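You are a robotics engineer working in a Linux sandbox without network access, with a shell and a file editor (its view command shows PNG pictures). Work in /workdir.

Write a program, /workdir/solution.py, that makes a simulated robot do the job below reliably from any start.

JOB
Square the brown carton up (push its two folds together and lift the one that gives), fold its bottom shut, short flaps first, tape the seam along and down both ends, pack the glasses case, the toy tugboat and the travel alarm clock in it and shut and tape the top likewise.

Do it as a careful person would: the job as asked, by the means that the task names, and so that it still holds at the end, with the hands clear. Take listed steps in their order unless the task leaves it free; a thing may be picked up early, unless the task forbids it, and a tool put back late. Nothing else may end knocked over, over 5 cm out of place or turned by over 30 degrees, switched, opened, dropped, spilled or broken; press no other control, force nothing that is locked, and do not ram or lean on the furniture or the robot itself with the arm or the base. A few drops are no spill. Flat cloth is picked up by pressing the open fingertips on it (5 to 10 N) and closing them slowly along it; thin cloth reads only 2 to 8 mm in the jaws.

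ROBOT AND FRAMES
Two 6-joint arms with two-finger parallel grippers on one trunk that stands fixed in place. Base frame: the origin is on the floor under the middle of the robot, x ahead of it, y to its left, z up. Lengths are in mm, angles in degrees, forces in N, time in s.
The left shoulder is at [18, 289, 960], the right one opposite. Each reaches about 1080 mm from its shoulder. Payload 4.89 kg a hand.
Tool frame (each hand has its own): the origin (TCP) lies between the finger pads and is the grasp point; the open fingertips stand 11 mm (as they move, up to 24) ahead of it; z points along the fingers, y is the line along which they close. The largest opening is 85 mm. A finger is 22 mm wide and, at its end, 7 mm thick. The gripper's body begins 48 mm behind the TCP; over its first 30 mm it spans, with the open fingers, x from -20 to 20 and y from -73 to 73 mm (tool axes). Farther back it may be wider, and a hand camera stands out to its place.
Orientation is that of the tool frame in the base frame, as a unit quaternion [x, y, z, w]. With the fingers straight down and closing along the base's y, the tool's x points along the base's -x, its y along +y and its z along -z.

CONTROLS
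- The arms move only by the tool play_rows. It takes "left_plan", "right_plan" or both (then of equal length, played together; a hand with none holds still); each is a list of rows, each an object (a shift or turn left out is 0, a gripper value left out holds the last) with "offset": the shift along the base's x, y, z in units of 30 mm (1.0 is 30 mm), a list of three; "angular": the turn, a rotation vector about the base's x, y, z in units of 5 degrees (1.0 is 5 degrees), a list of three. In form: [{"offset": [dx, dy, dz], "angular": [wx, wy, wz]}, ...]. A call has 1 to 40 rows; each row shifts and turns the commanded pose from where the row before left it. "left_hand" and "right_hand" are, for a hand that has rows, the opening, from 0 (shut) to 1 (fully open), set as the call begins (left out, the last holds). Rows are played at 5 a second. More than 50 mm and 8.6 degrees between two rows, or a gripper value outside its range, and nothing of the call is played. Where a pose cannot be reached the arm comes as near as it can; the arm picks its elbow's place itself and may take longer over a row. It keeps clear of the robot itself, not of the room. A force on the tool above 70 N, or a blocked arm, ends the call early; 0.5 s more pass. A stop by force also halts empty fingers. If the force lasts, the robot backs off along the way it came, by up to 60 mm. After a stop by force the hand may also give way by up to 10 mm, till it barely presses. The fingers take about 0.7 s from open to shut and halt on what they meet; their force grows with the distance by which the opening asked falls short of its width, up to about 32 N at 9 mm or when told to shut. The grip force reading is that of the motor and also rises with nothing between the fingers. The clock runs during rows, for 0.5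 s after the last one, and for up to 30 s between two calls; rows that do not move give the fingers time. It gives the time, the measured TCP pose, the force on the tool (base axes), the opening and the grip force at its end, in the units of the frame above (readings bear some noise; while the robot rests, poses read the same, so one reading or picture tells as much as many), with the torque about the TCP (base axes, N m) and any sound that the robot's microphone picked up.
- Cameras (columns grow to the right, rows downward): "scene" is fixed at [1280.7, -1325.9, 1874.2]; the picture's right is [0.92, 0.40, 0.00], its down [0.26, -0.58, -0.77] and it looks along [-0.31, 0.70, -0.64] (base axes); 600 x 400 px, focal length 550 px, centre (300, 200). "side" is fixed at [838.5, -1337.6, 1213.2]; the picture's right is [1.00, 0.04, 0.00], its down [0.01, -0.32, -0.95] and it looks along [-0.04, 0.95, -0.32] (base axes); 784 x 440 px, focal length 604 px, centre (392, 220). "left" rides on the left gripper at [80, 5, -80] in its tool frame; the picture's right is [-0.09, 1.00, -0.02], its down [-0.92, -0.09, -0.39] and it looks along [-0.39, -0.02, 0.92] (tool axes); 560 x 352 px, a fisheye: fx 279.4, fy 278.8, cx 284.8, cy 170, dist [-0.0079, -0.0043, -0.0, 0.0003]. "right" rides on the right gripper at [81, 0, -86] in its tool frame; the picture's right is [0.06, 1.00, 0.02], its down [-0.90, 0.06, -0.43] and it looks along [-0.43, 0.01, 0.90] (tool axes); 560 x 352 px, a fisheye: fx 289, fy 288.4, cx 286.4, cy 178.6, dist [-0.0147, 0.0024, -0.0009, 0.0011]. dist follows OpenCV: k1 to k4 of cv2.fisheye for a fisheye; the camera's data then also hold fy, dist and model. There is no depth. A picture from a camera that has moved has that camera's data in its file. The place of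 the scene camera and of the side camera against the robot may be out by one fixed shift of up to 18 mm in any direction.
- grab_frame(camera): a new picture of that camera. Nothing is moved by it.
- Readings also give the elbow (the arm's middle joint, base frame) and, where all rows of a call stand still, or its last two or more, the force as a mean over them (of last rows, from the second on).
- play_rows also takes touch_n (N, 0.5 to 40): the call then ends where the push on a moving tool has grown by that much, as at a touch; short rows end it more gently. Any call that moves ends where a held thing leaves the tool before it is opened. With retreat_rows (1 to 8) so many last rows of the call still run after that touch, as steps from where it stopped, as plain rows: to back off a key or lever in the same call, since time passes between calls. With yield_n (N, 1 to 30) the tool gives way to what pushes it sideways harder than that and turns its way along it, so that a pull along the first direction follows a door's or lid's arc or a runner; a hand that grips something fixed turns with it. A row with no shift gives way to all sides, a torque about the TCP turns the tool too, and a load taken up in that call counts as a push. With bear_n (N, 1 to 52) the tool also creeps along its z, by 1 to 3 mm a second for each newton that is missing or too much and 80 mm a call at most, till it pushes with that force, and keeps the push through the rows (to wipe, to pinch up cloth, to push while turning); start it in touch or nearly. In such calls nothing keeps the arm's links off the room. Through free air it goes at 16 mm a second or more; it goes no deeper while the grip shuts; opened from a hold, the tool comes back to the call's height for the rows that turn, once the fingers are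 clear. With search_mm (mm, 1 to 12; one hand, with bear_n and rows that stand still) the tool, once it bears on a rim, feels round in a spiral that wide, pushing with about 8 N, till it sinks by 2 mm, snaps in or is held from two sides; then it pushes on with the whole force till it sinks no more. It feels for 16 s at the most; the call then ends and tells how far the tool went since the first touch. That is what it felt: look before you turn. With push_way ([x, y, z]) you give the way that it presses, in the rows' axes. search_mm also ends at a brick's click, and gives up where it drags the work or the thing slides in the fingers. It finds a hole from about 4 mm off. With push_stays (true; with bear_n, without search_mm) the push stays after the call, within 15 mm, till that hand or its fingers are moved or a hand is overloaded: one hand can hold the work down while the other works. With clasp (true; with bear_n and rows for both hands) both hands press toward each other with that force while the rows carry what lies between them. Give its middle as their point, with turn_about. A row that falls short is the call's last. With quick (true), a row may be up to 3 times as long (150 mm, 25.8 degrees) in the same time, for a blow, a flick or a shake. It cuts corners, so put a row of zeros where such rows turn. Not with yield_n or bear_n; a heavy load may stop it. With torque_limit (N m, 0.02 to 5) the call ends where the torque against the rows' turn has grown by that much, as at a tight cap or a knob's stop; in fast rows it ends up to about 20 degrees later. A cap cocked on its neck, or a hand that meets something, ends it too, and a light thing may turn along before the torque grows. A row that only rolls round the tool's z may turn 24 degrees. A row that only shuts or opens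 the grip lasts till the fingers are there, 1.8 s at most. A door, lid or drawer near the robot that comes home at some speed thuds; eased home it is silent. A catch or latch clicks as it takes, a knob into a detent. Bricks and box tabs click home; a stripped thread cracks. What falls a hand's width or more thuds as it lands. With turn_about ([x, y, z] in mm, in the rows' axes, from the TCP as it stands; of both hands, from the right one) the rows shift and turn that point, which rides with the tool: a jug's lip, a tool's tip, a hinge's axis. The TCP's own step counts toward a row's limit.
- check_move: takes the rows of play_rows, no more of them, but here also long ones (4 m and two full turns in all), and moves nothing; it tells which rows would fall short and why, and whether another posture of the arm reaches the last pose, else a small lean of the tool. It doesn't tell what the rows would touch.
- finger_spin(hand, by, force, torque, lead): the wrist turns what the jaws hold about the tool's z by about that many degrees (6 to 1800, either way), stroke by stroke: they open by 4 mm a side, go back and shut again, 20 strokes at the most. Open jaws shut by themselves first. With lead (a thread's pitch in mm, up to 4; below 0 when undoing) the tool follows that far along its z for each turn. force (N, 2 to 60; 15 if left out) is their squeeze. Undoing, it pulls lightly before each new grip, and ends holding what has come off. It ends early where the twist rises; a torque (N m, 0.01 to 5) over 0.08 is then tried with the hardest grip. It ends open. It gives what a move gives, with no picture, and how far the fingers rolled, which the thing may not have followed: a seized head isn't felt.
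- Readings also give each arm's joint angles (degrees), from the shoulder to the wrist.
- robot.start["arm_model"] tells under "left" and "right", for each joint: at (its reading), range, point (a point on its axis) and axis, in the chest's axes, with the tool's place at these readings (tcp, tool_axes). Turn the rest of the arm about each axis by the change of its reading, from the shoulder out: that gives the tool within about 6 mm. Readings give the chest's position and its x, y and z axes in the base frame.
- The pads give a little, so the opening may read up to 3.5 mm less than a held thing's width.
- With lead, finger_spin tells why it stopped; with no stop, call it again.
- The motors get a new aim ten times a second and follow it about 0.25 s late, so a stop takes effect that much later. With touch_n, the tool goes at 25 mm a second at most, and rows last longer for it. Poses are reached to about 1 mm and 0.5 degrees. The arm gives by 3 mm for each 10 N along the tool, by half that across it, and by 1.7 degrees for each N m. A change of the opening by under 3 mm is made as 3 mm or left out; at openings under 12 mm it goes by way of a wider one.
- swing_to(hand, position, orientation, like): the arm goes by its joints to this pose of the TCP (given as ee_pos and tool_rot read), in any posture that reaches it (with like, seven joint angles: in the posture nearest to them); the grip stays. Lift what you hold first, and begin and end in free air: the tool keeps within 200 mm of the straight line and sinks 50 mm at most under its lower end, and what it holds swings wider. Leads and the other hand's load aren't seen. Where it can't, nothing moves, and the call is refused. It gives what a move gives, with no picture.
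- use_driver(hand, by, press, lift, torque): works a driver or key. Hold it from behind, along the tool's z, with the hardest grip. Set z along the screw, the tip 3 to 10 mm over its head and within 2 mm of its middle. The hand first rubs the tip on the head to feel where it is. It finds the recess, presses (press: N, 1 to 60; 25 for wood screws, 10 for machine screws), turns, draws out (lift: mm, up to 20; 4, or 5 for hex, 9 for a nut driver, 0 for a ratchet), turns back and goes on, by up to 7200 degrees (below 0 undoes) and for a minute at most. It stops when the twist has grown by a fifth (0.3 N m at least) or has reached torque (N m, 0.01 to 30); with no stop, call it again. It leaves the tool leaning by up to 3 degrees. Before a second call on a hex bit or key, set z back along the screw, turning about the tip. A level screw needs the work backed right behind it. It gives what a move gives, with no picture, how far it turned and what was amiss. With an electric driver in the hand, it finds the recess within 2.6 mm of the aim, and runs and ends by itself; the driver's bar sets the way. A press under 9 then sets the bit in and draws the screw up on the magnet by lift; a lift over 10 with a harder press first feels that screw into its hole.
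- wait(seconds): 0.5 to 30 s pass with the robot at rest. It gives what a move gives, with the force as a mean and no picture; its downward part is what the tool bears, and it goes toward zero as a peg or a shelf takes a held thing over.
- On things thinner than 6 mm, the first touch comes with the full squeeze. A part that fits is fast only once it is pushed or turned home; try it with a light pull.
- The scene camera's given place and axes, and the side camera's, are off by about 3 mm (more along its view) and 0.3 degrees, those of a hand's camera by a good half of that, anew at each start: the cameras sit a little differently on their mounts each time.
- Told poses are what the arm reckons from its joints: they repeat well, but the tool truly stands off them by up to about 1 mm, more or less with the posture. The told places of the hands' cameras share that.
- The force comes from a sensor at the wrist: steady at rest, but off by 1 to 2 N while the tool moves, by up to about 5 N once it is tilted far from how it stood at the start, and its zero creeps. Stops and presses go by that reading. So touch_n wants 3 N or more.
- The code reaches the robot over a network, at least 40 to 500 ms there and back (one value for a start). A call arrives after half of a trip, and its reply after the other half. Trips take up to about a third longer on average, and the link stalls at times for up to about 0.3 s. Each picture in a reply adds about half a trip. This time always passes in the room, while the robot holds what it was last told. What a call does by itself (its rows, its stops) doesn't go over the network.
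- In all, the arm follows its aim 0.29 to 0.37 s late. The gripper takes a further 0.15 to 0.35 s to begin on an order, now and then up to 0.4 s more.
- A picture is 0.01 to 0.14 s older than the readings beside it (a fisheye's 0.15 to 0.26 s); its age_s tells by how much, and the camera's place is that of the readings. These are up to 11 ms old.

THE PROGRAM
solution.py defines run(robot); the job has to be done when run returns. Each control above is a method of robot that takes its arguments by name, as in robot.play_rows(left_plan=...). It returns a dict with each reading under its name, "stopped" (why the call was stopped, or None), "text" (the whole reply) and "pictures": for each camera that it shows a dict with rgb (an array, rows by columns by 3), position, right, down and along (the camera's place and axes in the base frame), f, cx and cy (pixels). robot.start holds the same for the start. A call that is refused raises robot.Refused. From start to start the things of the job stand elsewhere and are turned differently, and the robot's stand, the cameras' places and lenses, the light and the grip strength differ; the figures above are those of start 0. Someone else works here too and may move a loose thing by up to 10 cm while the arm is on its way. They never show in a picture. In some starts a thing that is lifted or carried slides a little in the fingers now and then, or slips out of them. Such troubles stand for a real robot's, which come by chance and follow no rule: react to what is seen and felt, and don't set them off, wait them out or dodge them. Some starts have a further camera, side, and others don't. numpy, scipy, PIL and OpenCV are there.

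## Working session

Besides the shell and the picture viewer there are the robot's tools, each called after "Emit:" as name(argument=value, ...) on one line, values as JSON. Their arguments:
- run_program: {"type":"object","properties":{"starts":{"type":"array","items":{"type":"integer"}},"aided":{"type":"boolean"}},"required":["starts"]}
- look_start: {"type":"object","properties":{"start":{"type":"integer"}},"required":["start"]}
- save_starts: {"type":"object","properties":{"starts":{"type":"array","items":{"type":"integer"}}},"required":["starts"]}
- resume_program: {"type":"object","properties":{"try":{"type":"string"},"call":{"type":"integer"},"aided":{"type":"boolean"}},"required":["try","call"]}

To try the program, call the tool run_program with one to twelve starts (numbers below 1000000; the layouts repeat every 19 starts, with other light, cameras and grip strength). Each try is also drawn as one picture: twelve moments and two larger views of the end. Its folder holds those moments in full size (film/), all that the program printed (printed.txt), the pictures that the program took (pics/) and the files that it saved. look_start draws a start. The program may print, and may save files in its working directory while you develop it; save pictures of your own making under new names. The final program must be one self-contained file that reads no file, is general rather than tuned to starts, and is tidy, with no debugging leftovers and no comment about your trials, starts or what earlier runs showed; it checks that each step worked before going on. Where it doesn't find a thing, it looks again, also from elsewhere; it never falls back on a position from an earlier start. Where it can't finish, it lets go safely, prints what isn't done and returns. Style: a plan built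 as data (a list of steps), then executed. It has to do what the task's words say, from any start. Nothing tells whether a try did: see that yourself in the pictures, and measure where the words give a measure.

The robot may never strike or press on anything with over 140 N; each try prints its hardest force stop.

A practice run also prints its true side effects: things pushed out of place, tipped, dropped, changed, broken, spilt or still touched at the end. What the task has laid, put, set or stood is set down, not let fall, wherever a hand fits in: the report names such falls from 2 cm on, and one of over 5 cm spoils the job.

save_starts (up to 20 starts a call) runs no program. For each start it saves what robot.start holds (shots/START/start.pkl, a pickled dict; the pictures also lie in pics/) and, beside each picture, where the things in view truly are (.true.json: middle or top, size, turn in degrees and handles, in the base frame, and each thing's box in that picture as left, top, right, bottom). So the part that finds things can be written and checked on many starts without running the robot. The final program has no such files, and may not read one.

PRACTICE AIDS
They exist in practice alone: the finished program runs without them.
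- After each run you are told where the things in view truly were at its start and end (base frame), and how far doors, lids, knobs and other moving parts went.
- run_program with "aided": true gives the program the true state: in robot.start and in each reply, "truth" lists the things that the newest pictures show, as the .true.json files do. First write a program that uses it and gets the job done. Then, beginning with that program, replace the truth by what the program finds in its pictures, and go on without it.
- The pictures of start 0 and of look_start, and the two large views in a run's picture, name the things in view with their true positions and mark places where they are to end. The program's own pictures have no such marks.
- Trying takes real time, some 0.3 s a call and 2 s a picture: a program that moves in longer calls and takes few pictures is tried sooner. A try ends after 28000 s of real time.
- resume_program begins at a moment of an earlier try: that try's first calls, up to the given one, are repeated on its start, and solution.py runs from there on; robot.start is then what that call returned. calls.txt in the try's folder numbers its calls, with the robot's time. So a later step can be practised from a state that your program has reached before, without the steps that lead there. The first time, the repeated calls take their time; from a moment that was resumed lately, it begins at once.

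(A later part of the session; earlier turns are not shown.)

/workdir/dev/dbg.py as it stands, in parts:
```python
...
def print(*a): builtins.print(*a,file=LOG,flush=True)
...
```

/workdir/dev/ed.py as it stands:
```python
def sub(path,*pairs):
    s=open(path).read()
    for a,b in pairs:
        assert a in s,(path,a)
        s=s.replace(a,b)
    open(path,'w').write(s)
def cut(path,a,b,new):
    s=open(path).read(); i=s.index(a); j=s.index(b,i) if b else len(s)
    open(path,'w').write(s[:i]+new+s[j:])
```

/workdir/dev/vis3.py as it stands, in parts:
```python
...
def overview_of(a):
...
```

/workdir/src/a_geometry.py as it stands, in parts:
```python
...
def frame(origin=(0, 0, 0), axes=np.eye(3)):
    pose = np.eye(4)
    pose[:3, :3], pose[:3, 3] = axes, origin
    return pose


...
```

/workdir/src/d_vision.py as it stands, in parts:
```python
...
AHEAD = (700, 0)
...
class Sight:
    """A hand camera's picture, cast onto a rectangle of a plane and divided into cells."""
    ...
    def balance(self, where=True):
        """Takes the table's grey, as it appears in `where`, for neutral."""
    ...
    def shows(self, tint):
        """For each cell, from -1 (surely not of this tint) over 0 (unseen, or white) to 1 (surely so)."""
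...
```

```bash
cd /workdir && cat src/i_steps.py
```

```text
# ---------------------------------------------------------------- laying out the work

LOOSE = (CARTON,) + GOODS
LYING, UPENDED, UPRIGHT = 77.0, HALF_HEIGHT + FLAP, HALF_HEIGHT
AREA = 75.0
TRIES = 8


def squared_at(flat):
    """The frame of the squared carton, with its x toward the right hand, and the roll that brings its bottom up."""
    reverse = lifter_at(flat) == 'left'
    return flat @ placed(-75, 0, 0, 180 * reverse), 90 if reverse else -90


def lifter_at(flat):
    return 'right' if flat[1, 0] < 0 else 'left'


def ground(place, moves, shape):
    """The part of the table that a manoeuvre on the carton needs for itself, as a box."""
    points = [block(*shape.bounds)]
    for _, moment in postures(place[None], moves):
        for hand, posture in moment.items():
            (centres,), radii = part(arm_balls(hand, *posture), MOVING)
            local = apply(inv(place), centres)
            low = local[:, 2] - radii < AREA
            points += [local[low] + side * radii[low, None] for side in (-1, 1)]
    return box_around(place, card(*points).bounds)


class Planner(Worker):
    """Chooses where on the table the work is done, and brings the things to where the arms can handle them."""

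    def __init__(self, robot):
        super().__init__(robot)
        self.work_spot = self.flat_spot = self.held = None
        self.reserved = {}
        self.quarter = self.side = 0

    def spots(self, bounds, pitch, yaws, margin):
        """Frames all over the table in which a thing lies well within its edges."""
        grid = apply(self.top, block(*[np.arange(-h, h, pitch) for h in HALF_TABLE], [0]))
        grid = grid[np.linalg.norm(grid[:, :2], axis=1) < 1150]
        places = np.array([frame(point) for point in grid])[:, None] @ np.array([turn(Z, yaw) for yaw in yaws])
        places = places.reshape(-1, 4, 4)
        return places[self.on_table(spread(places, block(*bounds))).min(-1) > margin]

    def strain(self, places, needs, skip, extra=()):
        """For each frame, how cramped the arms are by a list of needs, each met by any of its variants."""
        strain = np.zeros(len(places))
        for variants, body in needs:
            kept = np.isfinite(strain)
            room = np.max([self.room(places[kept], moves, skip, body, extra) for moves in variants], 0)
            strain[kept] += np.where(room > 0, np.exp(-room / 8), np.inf)
        return strain

    def clearance(self, name, places, boxes):
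        """How far a thing in each of these frames is from all the boxes."""
        balls = self.shapes[name].balls
        return np.min([box_gap((spread(places, balls[:, :3]), balls[:, 3]), box) for box in boxes], 0)

    def choose_spots(self):
        tall = standing(UPENDED)
        turns = [([turning(hand, *heights, -90, *clasp) for clasp in CLASPS], tall)
                 for hand in HANDS for heights in ((UPENDED, LYING), (LYING, UPRIGHT))]
        needs = [need for middle in (UPENDED, UPRIGHT) for need in (
            ([folding_short(middle)], standing(middle)),
            (tapings(middle), standing(middle, 90, 90)),
            ([folding_first(middle, *fold) for fold in FOLDS], standing(middle)),
            *[([folding_long(middle, hand, side) for hand in HANDS], standing(middle)) for side in (1, -1)])]
        packs = [([packing(self.shapes[name], *hold) for hold in using_grips(self.shapes[name])[::2]], None) for name in GOODS]
        places = self.spots(tall.bounds, 20, range(-70, -15, 5), 45)
        places = places[np.linalg.norm(places[:, :2, 3] - (600, 0), axis=1) < 200]
        strain = self.strain(places, needs + turns + packs, LOOSE) + np.exp((100 - self.on_table(places[:, :3, 3])) / 30)
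        if not np.isfinite(strain).any():
            raise Trouble('no spot of the table suits both arms')
        self.work_spot = places[np.argmin(strain)]
        print('  work', self.work_spot[:3, 3].round(), round(yaw_of(self.work_spot)), round(strain.min(), 2))  # DEBUG
        self.reserved['working'] = [ground(self.work_spot, self.best(self.work_spot, variants, LOOSE, body), lying(UPENDED, UPENDED))
                                    for variants, body in needs + turns]
        self.choose_flat_spot()
        if not self.can_lift(GUN, [GUN, *LOOSE]):
            with contextlib.suppress(OutOfReach):
                self.reserved['sliding'].append(box_around(self.drawing(GUN, [GUN, *LOOSE])[-1], TAPE_GUN.bounds))

    def choose_flat_spot(self):
        """Finds a spot for squaring the carton to which it can be slid, and reserves that and the way there."""
        start, places = self.places[CARTON], self.spots(FLAT.bounds, 30, [*range(-160, -10, 10), *range(20, 170, 10)], -20)
        places = places[np.linalg.norm(places[:, :2, 3] - self.work_spot[:2, 3], axis=1) < 250]
        cost = np.array([distance(start, place)[1] / 300 + distance(squared_at(place)[0], self.work_spot)[0] / 600 for place in places])
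        for hand in HANDS:
            own = np.array([lifter_at(place) == hand for place in places])
            cost[own] += self.strain(places[own], [([squaring(hand)], None)], LOOSE)
        for k in np.argsort(cost)[:np.isfinite(cost).sum()]:
            way = self.slideway(start, places[k], self.boxes(LOOSE))
            try:
                self.clasp_for(squared_at(places[k])[0], LYING, UPENDED, squared_at(places[k])[1], LOOSE, 10)
                self.slide_for(way, LOOSE)
            except Trouble:
                continue
            self.flat_spot = places[k]
            print('  flat', self.flat_spot[:3, 3].round(), round(yaw_of(self.flat_spot)), round(cost[k], 2))  # DEBUG
            self.reserved['squaring'] = [ground(places[k], squaring(lifter_at(places[k])), FLAT)]
            self.reserved['sliding'] = [box_around(place, [*(FLAT.bounds[:2] + (-15, 15)), (0, AREA)]) for place in way[1:]]
            return
        raise Trouble('the carton cannot be brought to where both arms reach it')

    def slideway(self, start, goal, boxes):
        """Poses through which the flat carton slides from start to goal past the boxes, or None.

        A short way is bowed, because the carton turns with the fingers only while it slides.
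        """
        share, bow = np.linspace(0, 1, 11), max(0, 50 - distance(start, goal)[0] / 2)
        for late, aside in itertools.product((1, 2, 4), (X, -X, Y, -Y) if bow else [X]):
            way = np.array([moved(start, (goal - start)[:3, 3] * (1 - (1 - t) ** late) + bow * sin(180 * t) * aside)
                            @ turn(Z, yaw_of(inv(start) @ goal) * t ** late) for t in share])
            clear = self.clearance(CARTON, way, boxes)
            if np.all(clear >= np.minimum(clear[0] - 4 + 40 * share, 15)):
                return list(way)
        return None

    def slide_for(self, way, skip):
        if way is None:
            raise Trouble('something is in the way of the carton')
        touches = [placed(x, 0, 7, yaw) @ tool_at(0 * Z, leaning(X, lean), X, (11 * (lean > 0), 0, 11))
                   for lean in (0, 30) for x in (0, -80, 80) for yaw in range(0, 360, 90)]
        return self.best(way[0], [dragging(CARTON, hand, touch, 7, [inv(way[0]) @ place for place in way[1:]], opening=STROKE)
                                  for touch in touches for hand in HANDS], skip)

    def clasp_for(self, place, before, after, degrees, skip, least=0):
        goal = inv(place) @ self.work_spot
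        return together(*[self.best(place, [turning(hand, before, after, degrees, *clasp, goal) for clasp in CLASPS],
                                    skip, None, least) for hand in HANDS])

    def awkwardness(self, name, places, grips):
        shape, gone = self.shapes[name], GOODS[:GOODS.index(name)] if name in GOODS else ()
        carton = box_around(self.work_spot, (closed(UPENDED) if name == GUN else standing(UPRIGHT)).bounds + (-15, 15))
        return self.strain(places, [([borrowing(shape, *hold) for hold in grips(shape)], None)], [name, *gone], [carton])

    def can_lift(self, name, skip):
        shape, place = self.shapes[name], self.places[name]
        return any(self.room(place[None], picking(shape, *hold), skip)[0] > 0 for hold in carrying_grips(shape)[0])

    def is_handy(self, name, grips=using_grips, limit=0.5):
        """Whether a thing lies out of the way of the work, and so that it can be taken as its use requires."""
        place = self.places[name][None]
        return self.clearance(name, place, sum(self.reserved.values(), []))[0] > 5 and self.awkwardness(name, place, grips)[0] < limit

    def neighbourliness(self, name, places):
        """How far a thing in each of these frames keeps from the other things, and from the hands that are to take them."""
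        gaps, box = [self.clearance(name, places, self.boxes([name])) - 13], box_around(np.eye(4), self.shapes[name].bounds)
        for other in set(self.others(name)) & {GUN, *GOODS}:
            shape, place = self.shapes[other], self.places[other]
            _, grip = max(using_grips(shape), key=lambda hold: self.room(place[None], picking(shape, *hold), [name, other])[0])
            balls = hand_balls(grip_width(shape, grip) + 22)
            gaps.append(box_gap((spread(inv(places) @ place @ grip, balls[:, :3]), balls[:, 3]), box))
        return np.min(gaps, 0)

    def park(self, name, grips=using_grips):
        """Carries a thing to a handy place. Returns False if no hand can do so from where it lies."""
        start, shape = self.places[name], self.shapes[name]
        places = self.spots(np.maximum(shape.bounds, -110), 30, range(0, 360, 15), 25)
        clear = np.minimum(self.clearance(name, places, sum(self.reserved.values(), [])), self.neighbourliness(name, places)) - 12
        places, clear = places[clear > 0], clear[clear > 0]
        cost = self.awkwardness(name, places, grips) + 0.5 * np.exp(-clear / 20) + np.exp(-self.on_table(places[:, :3, 3]) / 60)
        cost += [distance(start, place)[0] / 1000 + distance(start, place)[1] / 1000 for place in places]
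        places, cost, options = places[np.argsort(cost)[:400]], np.sort(cost)[:400], []
        for holds in carrying_grips(shape):
            for hand, grip in [] if options else holds:
                room = self.room(start[None], picking(shape, hand, grip), [name])[0]
                if room > 0 and len(places):
                    total = cost + 2 * np.exp(-room / 8) + self.strain(places, [([putting(shape, hand, grip)], None)], [name])
                    options += [(total.min(), hand, grip, places[np.argmin(total)])] * int(np.isfinite(total).any())
        if not options:
            return False
        _, hand, grip, place = min(options, key=lambda option: option[0])
        print('  park', name, hand, place[:3, 3].round(), round(yaw_of(place)), round(_, 2))  # DEBUG
        self.pick(name, hand, grip)
        self.put(name, hand, grip, place)
        return True

    def pick(self, name, hand, grip):
        self.held = name, hand, grip
        self.perform(self.places[name], picking(self.shapes[name], hand, grip))
        del self.things[name]

    def put(self, name, hand, grip, place):
        self.perform(place, putting(self.shapes[name], hand, grip))
        self.note(name, place)
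        self.held = None

    def pulls(self, name, hand, skip):
        """The shifts that best bring a thing nearer to a hand and into the open, in the thing's own frame."""
        place = self.places[name]
        shifts = np.array([(*point, 0) for length in (130, 70) for point in circle(0, 0, length)])
        ways = np.array([[place @ frame(share * shift) for shift in shifts] for share in (0, 0.15, 0.5, 1)])
        clear, ends = self.clearance(name, ways, self.boxes(skip)), ways[-1, :, :3, 3]
        cost = np.linalg.norm(ends - shoulder(hand), axis=1).clip(min=850) - 0.3 * clear[-1].clip(max=100)
        free = (clear.min(0) > min(clear[0, 0] - 3, 20)) & (self.on_table(ends) > 55)
        return [frame(shifts[k]) for k in np.argsort(cost) if free[k]][:4]

    def drawing(self, name, skip):
        """The means, hand and moves by which a thing is drawn, by its top, to where it is easier to take; and that place."""
        place, shape = self.places[name], self.shapes[name]
        for means, hand in itertools.product(SLANTS, sorted(HANDS, key=lambda each: np.linalg.norm(shoulder(each) - place[:3, 3]))):
            if means is raking and (name != GUN or CASE not in self.things or self.shapes[CASE] is not GLASSES_CASE):
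                break
            home, pulls = unit(apply(inv(place), shoulder(hand)) * (1, 1, 0)), self.pulls(name, hand, skip)
            slants = np.concatenate([np.array([turn(Z, yaw) for yaw in range(0, 360, 3)]) @ slant for slant in SLANTS[means]])
            for point in purchases(means, shape, home):
                touches = moved(slants, point)
                room = self.room(place @ touches, [move('fly', {hand: np.eye(4)}, opening=0)], skip)
                touches = touches[np.argsort(-room, kind='stable')[:min(25, np.sum(room > 0))]]
                for pull in [pull for pull in pulls if self.on_table(apply(place, [point, apply(pull, point)])).min() > 20]:
                    with contextlib.suppress(Trouble):
                        return means, hand, self.best(place, [means(name, hand, touch, pull) for touch in touches], skip), place @ pull
        raise OutOfReach('the %s lies out of reach' % name)

    def draw(self, name):
        means, hand, moves, goal = self.drawing(name, [name])
        print('  draw', name, means.__name__, hand, 'by (%.0f,%.0f) to %.0f' % (*(goal - self.places[name])[:2, 3], np.linalg.norm((goal[:3, 3] - shoulder(hand))[:2])))  # DEBUG
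        if means is raking:
            self.reserved['raking'] = [box_around(goal, np.add(TAPE_GUN.bounds, (-80, 80)))]
            _, grip = self.fetch(CASE, lambda _: [(hand, turn(Z, yaw) @ RAKE_GRIP) for yaw in (0, 180)])[0]
            del self.reserved['raking']
            self.pick(CASE, hand, grip)
        self.perform(self.places[name], moves)
        self.note(name, goal)
        if means is raking:
            self.put(CASE, hand, grip, self.places[CASE])

    def fetch(self, name, grips=using_grips):
        """Sees to it that a thing lies handy. Returns the hands and grips that can take it for its use."""
        for limit in np.linspace(0.5, 1.5, 10):
            place, shape = self.locate(name), self.shapes[name]
            if self.is_handy(name, grips, limit):
                rooms = [self.room(place[None], borrowing(shape, *hold), [name])[0] for hold in grips(shape)]
                return [hold for hold, room in zip(grips(shape), rooms) if room >= min(4, max(rooms))]
            if not self.park(name, grips):
                near = [other for other in self.others(name) if other in GOODS and self.clearance(name, place, [self.things[other]]) < 45]
                for other in near:
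                    self.locate(other)
                if not any(map(self.park, near)):
                    self.draw(name)
        raise Trouble('the %s cannot be taken' % name)


# ---------------------------------------------------------------- the steps of the job

class Packer(Planner):
    """Each step ends with a check and raises Trouble if it fails; it can then be taken again."""

    def survey(self):
        if self.top is None:
            self.shift(dict.fromkeys(HANDS, 80 * Z))
        shots = self.overview()
        self.table = table_level(shots[2:])
        self.find_table(shots)
        self.feel_table(self.bare_spot(shots))
        missing = set(self.find_table(shots)) - {LEAFLET}
        if missing:
            raise Trouble('not found: ' + ', '.join(sorted(missing)))

    def clear_spots(self):
        for name in GOODS:
            if not self.is_handy(name):
                self.fetch(name)

    def slide_carton(self):
        for slack in (1, 1, 1, 1.5, 2):
            place = self.locate(CARTON)
            length, angle = distance(place, self.flat_spot)
            if length < 15 * slack and angle < 4 * slack:
                del self.reserved['sliding']
                return
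            way = self.slideway(place, self.flat_spot, self.boxes([CARTON]))
            self.perform(place, self.slide_for(way, [CARTON]))
            self.note(CARTON, self.flat_spot)
        raise Trouble('the carton does not slide')

    def fetch_gun(self):
        """A gun that is out of reach stops the job only once the tape is needed."""
        with contextlib.suppress(OutOfReach):
            self.fetch(GUN)

    def reshape(self, moves, place, shape):
        """Makes a manoeuvre on the carton, and looks whether that left it in the new shape."""
        self.forms[CARTON] = [shape, self.shapes[CARTON]]
        self.perform(self.places[CARTON], moves)
        self.note(CARTON, place, max(self.forms[CARTON], key=lambda form: form.bounds[2, 1]))
        self.locate(CARTON)
        if self.shapes[CARTON] is not shape:
            raise Trouble('the carton has not taken its new shape')
        self.forms[CARTON] = [shape]

    def square(self, shape):
        flat = self.places[CARTON]
        if self.shapes[CARTON] is FLAT:
            place, self.quarter = squared_at(flat)
            self.reshape(self.best(flat, [squaring(lifter_at(flat))], [CARTON]), place, shape)

    def roll_over(self, before, after, shape):
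        if self.shapes[CARTON] is not shape:
            degrees = self.quarter if after == UPENDED else -90
            self.reshape(self.clasp_for(self.places[CARTON], before, after, degrees, [CARTON]), self.work_spot, shape)
        self.reserved.pop('squaring', None)

    def settle(self, middle, variants, skip, body=None):
        """The number of a manoeuvre's roomiest variant. If the carton has strayed too far for it, it is first carried back."""
        for _ in range(3):
            place = self.places[CARTON]
            rooms = np.array([self.room(np.array([place, self.work_spot]), moves, skip, body) for moves in variants])
            here, there = rooms.max(0)
            if here > np.clip(there - 3, 0, 4) and distance(place, self.work_spot)[0] < 40:
                return rooms[:, 0].argmax()
            if there <= 0:
                break
            self.reshape(self.clasp_for(place, middle, middle, 0, [CARTON]), self.work_spot, self.shapes[CARTON])
        raise Trouble('the arms have no room around the carton')

    def fold_short(self, middle):
        self.settle(middle, [folding_short(middle)], [CARTON])
        self.reshape(folding_short(middle), self.places[CARTON], standing(middle, 72))

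    def fold_first(self, middle, *shapes):
        if self.shapes[CARTON] is not shapes[self.side > 0]:
            variants = [folding_first(middle, *fold) for fold in FOLDS]
            chosen = self.settle(middle, variants, [CARTON], standing(middle))
            self.side = FOLDS[chosen][1]
            self.reshape(variants[chosen], self.places[CARTON], shapes[self.side > 0])

    def fold_second(self, middle, shape):
        if self.shapes[CARTON] is not shape:
            variants = [folding_long(middle, hand, -self.side) for hand in HANDS]
            self.reshape(variants[self.settle(middle, variants, [CARTON], standing(middle))], self.places[CARTON], shape)

    def tape(self, middle, shut):
        if self.shapes[CARTON] is shut and self.is_taped(middle + HALF_HEIGHT):
            return
        (hand, grip), = self.fetch(GUN)
        weight = WEIGHTS[self.settle(middle, tapings(middle), [CARTON, GUN], standing(middle, 90, 90))]
        self.forms[CARTON] = [shut, standing(middle, 90, AJAR)]
        self.pick(GUN, hand, grip)
        self.perform(self.places[CARTON], taping(middle, grip, *weight))
        self.put(GUN, hand, grip, self.places[GUN])
        self.locate(CARTON)
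        if self.shapes[CARTON] is not shut or not self.is_taped(middle + HALF_HEIGHT):
            raise Trouble('the tape does not hold the seam and both ends')

    def pack(self, name):
        holds, shape = self.fetch(name), self.shapes[name]
        hand, grip = holds[self.settle(UPRIGHT, [packing(shape, *hold) for hold in holds], [CARTON, name])]
        self.pick(name, hand, grip)
        self.perform(self.places[CARTON], packing(shape, hand, grip))
        del self.forms[name]
        self.held = None
        self.locate(CARTON)

    def withdraw(self, hand):
        if self.room_gap(self.balls(hand)) < 15:
            self.shift({hand: -25 * self.aim[hand][:3, 2]}, step=10)
        for _ in range(5):
            if self.room_gap(self.balls(hand)) < 15:
                self.shift({hand: 45 * Z}, step=15)
        if self.held and hand == self.held[1]:
            name, _, grip = self.held
            if len(self.load[hand]) and self.opening(hand) > 10:
                self.put(name, hand, grip, self.places[name])
            self.load[hand], self.held = NOTHING, None
            self.note(name, self.places[name])
        self.rest(hand)

    def let_go(self):
        """Takes both hands back as well as can be, and lays what one of them still holds where it was taken from."""
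        for hand in 3 * sorted(HANDS, key=lambda each: len(self.load[each])):
            with contextlib.suppress(Trouble, self.robot.Refused):
                self.withdraw(hand)

    def attempt(self, step, arguments):
        """Takes a step until it works; returns None then, or else the trouble that kept it from working."""
        reason = None
        for _ in range(TRIES):
            try:
                if reason and self.work_spot is not None:
                    self.locate(CARTON)
                step(self, *arguments)
                return None
            except (Trouble, self.robot.Refused) as trouble:
                reason = str(trouble).split(';')[0]
                troubled(self, reason)  # DEBUG
                self.let_go()
        return reason


def closing(side, middle):
    return [('fold the short %s flaps' % side, Packer.fold_short, middle),
            ('fold the first long %s flap' % side, Packer.fold_first, middle,
             standing(middle, 85, AJAR, 0), standing(middle, 85, 0, AJAR)),
            ('fold the second long %s flap' % side, Packer.fold_second, middle, standing(middle, 90, AJAR)),
            ('tape the ' + side, Packer.tape, middle, closed(middle))]


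PLAN = [
    ('find the table and the things on it', Packer.survey),
    ('choose where to work', Packer.choose_spots),
    ('put aside what is in the way', Packer.clear_spots),
    ('slide the carton within reach of both hands', Packer.slide_carton),
    ('bring the tape gun within reach', Packer.fetch_gun),
    ('square the carton up', Packer.square, lying(UPENDED, UPENDED)),
    ('turn its bottom up', Packer.roll_over, LYING, UPENDED, standing(UPENDED)),
    *closing('bottom', UPENDED),
    ('lay the carton on its side', Packer.roll_over, UPENDED, LYING, lying(UPENDED, HALF_HEIGHT)),
    ('stand it on its bottom', Packer.roll_over, LYING, UPRIGHT, standing(UPRIGHT)),
    *[('pack the ' + name, Packer.pack, name) for name in GOODS],
    *closing('top', UPRIGHT),
    ('take the hands clear', Packer.rest, *HANDS)]


def run(robot):
    packer = Packer(robot)
    for number, (text, step, *arguments) in enumerate(PLAN):
        trouble = packer.attempt(step, arguments)
        if trouble:
            print('Could not %s: %s.' % (text, trouble))
            print('Not done: %s.' % '; '.join(entry[0] for entry in PLAN[number:-1]))
            return
    print('The carton is packed, shut and taped.')
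```

```bash
cd /workdir && cat dev/off.py && cat > dev/lv.py <<'EOF'
"""table level variants on all overview sets"""
src=open('/workdir/dev/vis3.py').read().split("for a in sys.argv")[0]
exec(src)
import time
def level_b(shots, half=(450,600), cell=6):
    def agreement(z):
        sights = [Sight(shot, frame((*AHEAD, z)), half, cell) for shot in shots]
        maps=[]
        for sight in sights:
            sight.balance(np.linalg.norm(sight.points[..., :2] - AHEAD, axis=-1) < 250)
            maps.append((sight.shows('brown')>0, sight.shows('brown')<0))
        both=either=0
        for (a,na),(b,nb) in itertools.combinations(maps,2):
            both+=(a&b).sum(); either+=(a&nb).sum()+(b&na).sum()
        return both/(both+either+1)
    c=[agreement(z) for z in range(620,840,15)]
    rough = 620+15*int(np.argmax(c))
    return float(max(range(rough - 9, rough + 10, 3), key=agreement)), c
for a in sys.argv[1:]:
    n,shots,z=overview_of(a); t=time.time(); lv,c=level_b(shots)
    print('%-14s z %.0f dz%+4.0f  %.1fs '%(a,z,lv-z,time.time()-t),' '.join('%2.0f'%(100*v) for v in c),flush=True)
EOF
cat tmp/sets.txt | OMP_NUM_THREADS=1 xargs -n28 -P2 python3 dev/lv.py
```

```text
"""offline helpers: load core, make a Bench without robot"""
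import sys,glob,json,pickle,time
from PIL import Image
for f in sorted(glob.glob('/workdir/src/*.py')): exec(compile(open(f).read(),f,'exec'))
np.set_printoptions(suppress=True,precision=1,linewidth=160)
LAY=pickle.load(open('/workdir/data/layouts.pkl','rb'))
TN={LEAFLET:'leaflet',GUN:'red tape gun',CARTON:'brown carton',CASE:'glasses case',BOAT:'toy tugboat',CLOCK:'travel alarm clock'}
def pic(path):
    d=json.load(open(path[:-4]+'.json')); d={k:(np.array(v) if isinstance(v,list) else v) for k,v in d.items()}; d['rgb']=np.array(Image.open(path).convert('RGB')); return d
def noballs(): return (np.array([[0,0,-5000.]]),np.array([1.]))
def show(P): return '(%.0f,%.0f,%.0f) %.1f'%(*P[:3,3],yaw_of(P))
def bench(n,w=None):
    w=fresh(w); L=LAY[n]; w.top,w.half=L['table']; w.table=w.top[2,3]
    if w.half[0]<w.half[1]: w.top,w.half=w.top@turn(Z,90),w.half[::-1]
    for k,t in TN.items():
        P=L[t]
        if k==CARTON: P=P@frame(75*X)
        if k==CLOCK: P=P@turn(Z,90)
        w.note(k,P)
    side=np.sign(apply(inv(w.top),w.places[LEAFLET][:3,3])[1])
    w.things['wall']=(w.top@frame((0,side*(w.half[1]+200),0)),np.array([2500,200,2000]))
    return w
def explain(w,place,moves,skip,body=None,lim=15):
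    balls={}
    for i,(fl,moment) in enumerate(postures(place[None],moves)):
        balls.update({h:arm_balls(h,*p) for h,p in moment.items()}); g={}
        if len(balls)==2:
            (a,ra),(b,rb)=balls['left'],balls['right']; d=np.linalg.norm(a[0][:,None]-b[0][None],axis=-1)-ra[:,None]-rb; d[:35]-=15; d[:,:35]-=15; d[35:,35:]=99
            g['apart%s'%(tuple(int(x) for x in np.unravel_index(np.nan_to_num(d).argmin(),d.shape)),)]=d.min()
        for h in moment:
            q=moment[h][0][0]; jr=np.nan_to_num(np.minimum(q-LIMITS[:,0],LIMITS[:,1]-q),nan=-99); g[h[0]+'.q%d'%(jr.argmin()+1)]=jr.min()
            c,r=part(balls[h],LINKS); g[h[0]+'.own']=own_gap(balls[h])[0]; g[h[0]+'.table']=(c[0,:,2]-r).min()-w.table
            for n,b in w.things.items():
                if n not in skip: g[h[0]+'.'+n]=box_gap(part(balls[h],MOVING),b)[0]
            if body: g[h[0]+'.body']=box_gap((c,r),box_around(place,body.bounds))[0]
        s=' '.join('%s=%.0f'%kv for kv in g.items() if kv[1]<lim)
        if s: print('  ',i,'F' if fl else '',s)
KNOWN=SHAPES+[a for p in PLAN for a in p if isinstance(a,Shape)]
def dec(s): return KNOWN[s] if isinstance(s,int) else Shape(*s)
FIRST={s.name:s for s in SHAPES[::-1]}
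def seen(*a): pass
def fresh(w=None):
    w=w or Packer.__new__(Packer); w.things={}; w.places={}; w.shapes=dict(FIRST); w.doubts={}; w.forms={shape.name: [each for each in SHAPES if each.name == shape.name] for shape in SHAPES}; return w
def load(run,step):
    w=fresh(); d=pickle.load(open('/workdir/runs/%s/state%02d.pkl'%(run,step),'rb'))
    if 'forms' in d: d['shapes']={k:dec(v) for k,v in d['shapes'].items()}; d['forms']={k:[dec(s) for s in v] for k,v in d['forms'].items()}
    else: del d['shapes']
    w.__dict__.update(d); return w
def shot_of(run,num,opening=85):
    p=glob.glob('/workdir/runs/%s/pics/%03d_*.png'%(run,num))[0]; P=pic(p); hand='left' if 'left' in p else 'right'
    def cam(P): return frame(P['position'],Rotation.from_matrix(np.column_stack([P[a] for a in('right','down','along')])).as_matrix())
    sts=sorted(glob.glob('/workdir/runs/%s/state*.pkl'%run))
    m=pickle.load(open(sts[-1],'rb'))['mounts'].get(hand)
    if m is None: m=frame((80,2,-83),np.array([[0,1,0],[-.91,0,-.41],[-.41,0,.91]]).T)
    T=cam(P)@inv(m); hb=hand_balls(opening); return P,(apply(T,hb[:,:3]),hb[:,3])
def paint(s,tint,bodies=()):
    v=s.shows(tint); im=np.uint8(np.clip(np.exp(s.colour)*70,0,255))*s.seen[...,None]; m=np.uint8(127+127*v)[...,None].repeat(3,-1)
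    for b in bodies:
        for a in (im,m): cv2.polylines(a,[np.int32(s.cast(b).round())],True,(0,255,0))
    return im,m
109            z 718 dz  +1  0.8s  59 61 63 67 72 78 84 84 77 70 64 57 51 46 43
050_start12    z 718 dz  +7  0.9s  53 56 60 63 68 73 78 81 78 74 68 62 57 53 48
110            z 729 dz  -7  0.8s  55 54 54 54 54 55 55 56 53 44 40 38 35 33 31
050_start18    z 720 dz  -1  0.8s  58 61 63 66 69 74 79 80 75 69 64 59 55 52 50
111            z 718 dz  +4  0.8s  55 57 60 64 68 74 78 78 72 66 60 56 53 51 49
050_start3     z 712 dz  +1  0.8s  62 64 68 71 76 81 86 85 79 73 67 61 56 50 46
112            z 718 dz  +4  0.8s  54 57 61 64 69 74 77 78 74 68 62 57 53 49 46
050_start4     z 715 dz  +7  0.8s  58 61 64 68 72 76 81 83 81 77 73 68 64 60 56
113            z 721 dz  +4  0.8s  61 63 65 68 70 73 78 82 80 75 71 67 63 60 56
050_start5     z 719 dz +12  0.9s  55 57 60 63 68 73 78 82 78 71 64 59 53 48 43
051_start3     z 712 dz  +1  0.8s  62 64 67 71 76 81 86 85 80 73 67 61 56 50 46
050_start13    z 712 dz  +4  0.8s  62 65 68 71 75 79 82 81 78 75 72 68 65 61 57
051_start11    z 718 dz  -6  0.8s  52 52 53 54 55 57 58 58 55 51 47 42 38 35 33
050_start10    z 717 dz  -1  0.8s  62 63 66 70 74 79 83 83 79 73 67 62 57 54 52
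051_start12    z 718 dz  +7  0.8s  53 56 60 63 68 73 78 81 78 74 68 62 57 53 48
050_start14    z 718 dz  +1  0.8s  58 60 63 67 72 77 82 83 77 70 63 56 49 44 41
051_start14    z 718 dz  +1  0.8s  58 60 63 67 72 77 82 83 77 70 63 56 49 44 42
049_start1     z 714 dz  -4  0.8s  70 73 76 79 83 86 88 84 79 73 68 64 60 56 52
051_start16    z 718 dz +10  0.8s  53 55 58 61 66 72 79 82 78 71 65 60 56 53 50
049_start6     z 710 dz  +9  0.8s  57 60 65 70 75 80 86 85 79 72 65 59 53 49 46
051_start18    z 720 dz  +2  0.8s  58 61 63 66 69 74 79 80 75 69 64 59 55 52 50
049_start8     z 716 dz  +6  0.8s  59 61 63 66 69 74 77 79 76 72 66 61 57 52 48
052_start7     z 716 dz  +8  0.8s  55 56 58 60 64 68 73 77 74 68 63 58 55 52 50
046_start2     z 716 dz  +3  0.8s  55 57 60 64 69 75 81 81 74 67 61 55 51 47 45
057_start11    z 718 dz -12  0.8s  52 52 53 54 55 57 58 57 55 51 47 42 38 35 33
046_start9     z 711 dz  +8  0.8s  60 62 65 69 72 77 82 82 77 71 66 61 56 54 52
057_start16    z 718 dz  +7  0.9s  53 55 58 61 66 72 79 82 78 71 65 60 56 54 51
040_start0     z 716 dz  -0  0.9s  63 64 67 69 73 77 81 81 76 70 65 61 57 53 50
057_start17    z 718 dz  +4  0.8s  54 57 61 65 70 75 79 81 75 68 62 55 50 46 42
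7              z 717 dz  +8  0.9s  51 52 54 56 59 64 69 73 70 66 61 56 52 49 47
057_start7     z 717 dz  +8  0.8s  55 56 58 61 64 68 73 77 74 68 63 58 55 53 50
95             z 717 dz  +8  0.8s  64 65 68 70 74 78 83 85 81 76 70 65 61 57 53
058_start200   z 718 dz  +7  0.8s  59 60 63 65 69 73 77 79 76 71 65 60 55 52 50
96             z 715 dz  +4  0.8s  66 68 71 73 77 80 84 85 82 76 71 66 63 59 55
058_start201   z 719 dz  -3  0.8s  54 54 54 55 56 58 60 60 58 54 50 46 42 39 37
97             z 716 dz  +0  0.9s  56 59 62 66 71 77 82 82 75 69 62 56 52 48 45
058_start202   z 716 dz  +6  0.8s  59 63 67 70 75 80 84 87 83 77 71 64 58 53 48
98             z 713 dz  +3  0.9s  61 63 65 68 72 77 82 80 75 69 64 59 53 48 44
058_start203   z 711 dz  +5  0.8s  63 66 69 72 75 78 81 80 77 74 71 67 64 60 57
99             z 716 dz +12  0.8s  56 59 61 65 69 73 77 80 78 75 71 66 62 58 54
058_start204   z 718 dz  +4  0.8s  52 54 57 61 66 71 76 78 73 66 59 52 46 43 41
100            z 720 dz  +5  0.9s  55 57 58 61 64 69 74 78 73 67 61 56 52 47 44
058_start205   z 728 dz -10  0.8s  58 58 58 57 58 58 59 59 58 55 51 47 44 40 38
101            z 710 dz  +3  0.8s  56 60 64 69 74 80 84 82 75 68 62 55 50 46 43
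058_start206   z 717 dz  +8  0.9s  51 53 56 59 63 68 73 76 72 65 59 53 50 48 47
103            z 717 dz  +2  0.8s  56 58 61 63 66 70 74 75 72 68 64 60 56 52 49
058_start207   z 718 dz  -2  0.9s  58 61 64 69 74 79 84 83 77 70 64 58 53 49 46
104            z 711 dz  +5  0.8s  62 65 69 73 77 81 84 83 77 71 65 59 55 52 50
058_start208   z 721 dz  -5  0.8s  61 63 65 67 70 75 79 79 74 69 65 61 57 53 49
105            z 718 dz  +1  0.9s  64 66 69 71 75 80 83 82 77 72 66 61 56 53 51
058_start209   z 717 dz  +5  0.8s  65 66 69 72 76 80 84 85 80 75 69 64 59 55 50
106            z 719 dz  -9  0.8s  56 56 57 58 60 61 62 62 59 55 50 45 41 37 35
058_start210   z 714 dz  +5  0.9s  67 68 71 73 76 80 83 84 80 75 70 66 62 58 54
107            z 718 dz  +1  0.9s  57 61 65 68 73 77 82 83 80 75 69 63 58 54 50
058_start211   z 717 dz +14  0.9s  51 52 54 57 61 67 74 79 78 71 65 58 52 47 44
108            z 712 dz  +4  0.9s  63 66 69 72 76 80 84 84 81 78 75 71 68 64 61
```

```bash
cd /workdir && cat > dev/lv.py <<'EOF'
"""table level variants on all overview sets"""
src=open('/workdir/dev/vis3.py').read().split("for a in sys.argv")[0]
exec(src)
import time
def level_b(shots):
    def agreement(z):
        views = []
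        for shot in shots:
            sight = Sight(shot, frame((*AHEAD, z)), (450, 600), 6)
            brown = sight.balance(np.linalg.norm(sight.points[..., :2] - AHEAD, axis=-1) < 250).shows('brown') > 0
            views.append((np.dstack(np.gradient(cv2.GaussianBlur(np.float32(brown), (0, 0), 1.5))),
                          cv2.erode(np.uint8(sight.seen), np.ones((9, 9), np.uint8)) > 0))
        one, two = np.hstack([(a[p & q], b[p & q]) for (a, p), (b, q) in itertools.combinations(views, 2)])
        return (one * two).sum() / math.sqrt((one ** 2).sum() * (two ** 2).sum() + 1)
    c=[agreement(z) for z in range(620,840,15)]
    rough = 620+15*int(np.argmax(c))
    return float(max(range(rough - 9, rough + 10, 3), key=agreement)), c
for a in sys.argv[1:]:
    n,shots,z=overview_of(a); t=time.time(); lv,c=level_b(shots)
    print('%-14s z %.0f dz%+4.0f  %.1fs '%(a,z,lv-z,time.time()-t),' '.join('%2.0f'%(100*v) for v in c),flush=True)
EOF
cat tmp/sets.txt | OMP_NUM_THREADS=1 xargs -n28 -P2 python3 dev/lv.py
```

```text
050_start12    z 718 dz  +7  1.0s   9 13 16 20 26 39 55 63 55 47 39 32 26 22 15
109            z 718 dz  +1  1.1s  11 13 16 23 33 49 66 69 51 36 28 20 12  7  8
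050_start18    z 720 dz  +2  0.9s  14 15 15 13 16 32 53 60 46 33 26 22 19 17 14
110            z 729 dz +11  1.0s  14 16 18 19 22 28 40 56 63 61 50 38 29 24 22
050_start3     z 712 dz  +7  1.0s  14 16 20 27 38 55 72 72 58 42 32 27 23 16 10
111            z 718 dz  +1  1.0s   7 10 14 21 34 52 68 70 54 35 22 17 17 14 13
050_start4     z 715 dz +10  1.0s  14 14 14 16 20 27 35 39 37 37 36 34 35 30 22
112            z 718 dz  +4  1.0s   4  8 15 23 34 46 58 64 53 41 32 26 20 17 14
050_start5     z 719 dz  +9  0.9s   9 11 11 14 19 31 51 68 62 42 25 19 18 14  6
113            z 721 dz +10  1.0s  14 15 15 13 11 19 40 58 55 39 29 25 23 21 19
050_start13    z 712 dz  +1  0.9s  13 15 15 15 18 25 30 28 23 23 22 22 23 19 13
051_start3     z 712 dz  +7  0.9s  14 16 20 28 39 55 72 72 58 42 32 27 23 16 11
050_start10    z 717 dz  +8  0.9s   7  9 14 20 29 43 58 63 51 37 28 20 11  9 10
051_start11    z 718 dz +10  0.9s  12 10 14 21 28 40 53 62 56 40 31 22 13 13 17
050_start14    z 718 dz  +4  1.0s  11 12 15 21 30 44 62 69 54 38 26 18  9  6  7
051_start12    z 718 dz  +7  0.9s   9 13 16 20 26 39 55 63 56 47 39 32 26 22 15
049_start1     z 714 dz  -4  0.9s  19 21 24 30 41 57 68 59 45 36 31 27 23 16 14
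051_start14    z 718 dz  +4  0.9s  11 12 16 21 30 44 63 69 54 38 27 18  9  5  7
049_start6     z 710 dz  +9  0.9s   7 13 19 26 35 50 68 72 54 38 29 22 15 13 12
051_start16    z 718 dz +10  0.9s   7 11 14 17 24 39 59 71 63 43 28 21 19 17 12
049_start8     z 716 dz  +9  0.9s  16 18 21 24 31 45 62 70 61 43 26 18 14  9  6
051_start18    z 720 dz  +2  0.9s  14 15 14 12 15 31 53 60 46 33 27 22 19 17 14
046_start2     z 716 dz  +6  1.0s  12 13 14 19 28 44 63 70 55 37 26 19 15 11 11
052_start7     z 716 dz +12  0.9s   8 10 13 15 19 31 53 69 62 42 27 20 19 15 10
046_start9     z 711 dz +11  0.9s   9 11 16 22 29 40 54 61 48 34 24 17 12 10 11
057_start11    z 718 dz  +6  0.9s  11 10 15 22 28 40 54 63 57 41 32 22 13 13 18
040_start0     z 716 dz  +6  1.0s  16 16 16 18 25 39 57 62 50 36 26 22 21 19 15
057_start16    z 718 dz +10  0.9s   7 11 14 17 24 38 59 71 63 43 28 20 19 17 12
7              z 717 dz +11  1.0s   8 10 12 14 17 27 49 67 59 39 25 18 17 12 10
057_start17    z 718 dz  +7  0.9s   7 10 16 23 32 43 58 66 54 40 30 22 15 13 11
95             z 717 dz  +8  0.9s  13 14 14 17 23 36 53 64 56 41 28 22 20 17 12
057_start7     z 717 dz  +8  0.9s   9 11 13 16 19 32 54 70 61 42 27 20 19 15 11
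96             z 715 dz  +7  1.0s  17 19 21 23 30 43 59 68 57 45 36 30 28 25 19
058_start200   z 718 dz  +7  1.0s   2  3  9 15 23 35 52 64 57 40 28 19  9  5  7
97             z 716 dz  +3  0.9s   7  9 12 17 27 44 63 65 48 31 21 19 17 13 11
058_start201   z 719 dz  +9  0.9s  13 12 16 22 27 36 52 64 61 45 34 26 16 16 20
98             z 713 dz  +3  1.0s  18 18 19 25 36 54 70 67 50 35 26 22 19 13  9
058_start202   z 716 dz +12  1.0s  14 19 23 28 34 46 60 68 62 51 40 32 28 22 17
99             z 716 dz +12  0.9s  15 15 16 17 21 27 35 41 39 37 37 35 33 28 20
058_start203   z 711 dz  +5  0.9s  12 12 11 12 17 26 34 34 29 26 24 24 25 19 16
100            z 720 dz  +8  1.0s  11 12 12 14 20 34 54 69 59 41 25 19 17 12  7
058_start204   z 718 dz  +4  0.9s  10 11 16 22 30 44 63 70 53 38 27 18  9  8 10
101            z 710 dz  +9  0.9s  10 15 22 28 39 53 67 66 51 38 29 23 16 11  9
058_start205   z 728 dz +14  0.9s  16 18 20 20 22 26 38 52 59 56 45 33 25 23 21
103            z 717 dz  +8  0.9s  11 15 17 20 28 42 60 65 56 43 33 27 23 19 14
058_start206   z 717 dz  +8  0.9s   4  8 11 15 23 39 59 71 61 41 24 15 14 14 11
104            z 711 dz  +8  0.9s  12 16 22 26 33 44 57 59 46 37 28 22 16 14 14
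058_start207   z 718 dz  +1  0.9s   9 12 18 25 35 50 65 67 50 34 26 18 12  9  7
105            z 718 dz  +1  0.9s   5 10 16 23 34 50 66 67 52 37 26 18  9  7  9
058_start208   z 721 dz  -2  0.9s  16 17 14 12 18 35 54 57 44 32 26 23 20 17 13
106            z 719 dz  +9  0.9s  12 14 19 24 29 40 56 68 64 48 38 29 17 11 16
058_start209   z 717 dz +11  0.9s  14 15 15 18 26 39 53 62 54 37 29 24 24 20 17
107            z 718 dz  +7  0.9s  14 17 21 24 32 43 58 64 59 50 41 32 28 22 17
058_start210   z 714 dz  +5  0.9s  18 21 23 26 34 48 65 69 56 43 33 28 26 20 13
108            z 712 dz  +4  0.9s  15 15 14 15 19 26 34 34 30 27 26 26 26 21 15
058_start211   z 717 dz +14  0.9s   8  9 11 14 20 31 50 67 66 47 32 21 15 12 10
```

```bash
cd /workdir && python3 - <<'EOF'
import sys; sys.path.insert(0,'dev')
from ed import *
sub('dev/lv.py',("""            views.append((np.dstack(np.gradient(cv2.GaussianBlur(np.float32(brown), (0, 0), 1.5))),
                          cv2.erode(np.uint8(sight.seen), np.ones((9, 9), np.uint8)) > 0))""",
"""            brush=np.ones((15, 15), np.uint8)
            brown = cv2.morphologyEx(np.float32(brown), cv2.MORPH_OPEN, brush)
            views.append((np.dstack(np.gradient(cv2.GaussianBlur(brown, (0, 0), 2))),
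                          cv2.erode(np.uint8(sight.seen), brush) > 0))"""))
EOF
cat tmp/sets.txt | OMP_NUM_THREADS=1 xargs -n28 -P2 python3 dev/lv.py | sort | awk 'NR%2==0 || /start4 |start13|start203|start205|start200|^110|^99|^108/'
```

```text
046_start2     z 716 dz  -0  1.0s  15 17 24 32 42 59 71 74 58 42 30 25 20 18 15
049_start1     z 714 dz -10  0.9s  29 32 39 45 53 65 69 55 40 29 23 18 17 18 15
049_start8     z 716 dz  +0  0.9s  18 24 31 37 46 59 68 69 60 44 34 25 22 16 11
050_start12    z 718 dz  +1  1.0s  21 28 33 36 38 54 65 75 62 41 28 21 19 20 19
050_start13    z 712 dz  -2  0.9s  16 18 21 26 35 50 58 53 37 22 17 11 11 10  9
050_start14    z 718 dz  +7  1.0s  15 19 25 31 44 57 76 81 59 41 33 27 25 24 21
050_start3     z 712 dz  +7  0.9s  21 28 34 38 49 63 77 79 59 41 31 26 23 20 16
050_start4     z 715 dz  -2  0.9s  24 27 30 34 40 51 57 48 49 45 33 28 25 23 21
050_start5     z 719 dz  +6  0.9s  16 18 20 23 29 42 64 74 69 48 31 23 19 16 15
051_start12    z 718 dz  +1  0.9s  21 28 33 36 38 54 65 75 62 41 28 21 19 20 20
051_start16    z 718 dz  -2  0.9s   7 15 22 29 42 56 71 77 66 46 33 26 21 15 13
051_start3     z 712 dz  +7  0.9s  21 28 34 38 49 65 77 74 60 43 32 26 23 19 16
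057_start11    z 718 dz  -8  1.0s  11  6  9 18 30 42 51 46 38 26 20 16 15 12  8
057_start17    z 718 dz  +1  1.0s  19 20 25 35 46 60 73 74 56 35 28 23 22 17 15
058_start200   z 718 dz  +1  1.0s  14 19 23 28 33 44 56 59 48 37 27 23 21 17 15
058_start202   z 716 dz +12  1.0s  28 36 39 45 50 57 64 75 68 48 36 30 26 22 24
058_start203   z 711 dz  +5  0.9s  13 15 18 23 33 53 67 64 45 29 21 16 14 15 13
058_start204   z 718 dz  +1  1.0s  17 20 25 34 46 60 77 74 61 43 36 30 27 25 28
058_start205   z 728 dz  +6  0.9s  15 20 21 24 29 38 51 60 59 47 32 20 16 16 18
058_start206   z 717 dz  +5  0.9s   7 13 21 28 38 51 65 70 59 43 32 25 18 11 11
058_start208   z 721 dz  -5  0.9s  15 15 18 20 28 42 54 52 39 23 13  9  7  5  9
058_start210   z 714 dz  -1  0.9s  28 32 33 40 46 58 67 65 48 35 26 18 17 21 19
100            z 720 dz  -1  1.0s  16 18 21 27 35 49 67 73 62 45 29 22 18 16 14
103            z 717 dz  +5  1.0s  17 25 32 39 49 59 71 73 61 45 36 31 27 24 21
105            z 718 dz  -8  1.0s  16 22 32 41 51 63 72 67 48 37 27 24 22 20 15
107            z 718 dz  +4  1.0s  26 32 35 39 49 55 68 77 62 44 32 26 24 23 22
108            z 712 dz  +7  0.9s  16 18 22 28 37 53 65 62 49 31 26 20 18 17 15
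109            z 718 dz  +1  1.0s  18 23 29 37 48 63 77 73 60 43 32 27 23 21 18
110            z 729 dz  +8  1.0s  13 15 16 19 21 27 33 41 41 31 36 23 21 23 20
111            z 718 dz  -2  1.0s  10 17 25 35 47 61 73 71 57 42 33 24 19 13 10
113            z 721 dz  +7  1.0s  14 16 17 19 22 31 45 54 51 37 24 15 11  8  7
95             z 717 dz  +2  1.0s  16 19 22 26 32 42 53 57 46 34 21 19 17 16 15
97             z 716 dz  +3  1.0s  14 18 25 34 45 56 77 72 52 35 25 23 19 16 15
99             z 716 dz  -3  1.0s  34 36 42 49 55 62 72 72 68 51 40 34 32 28 23
```

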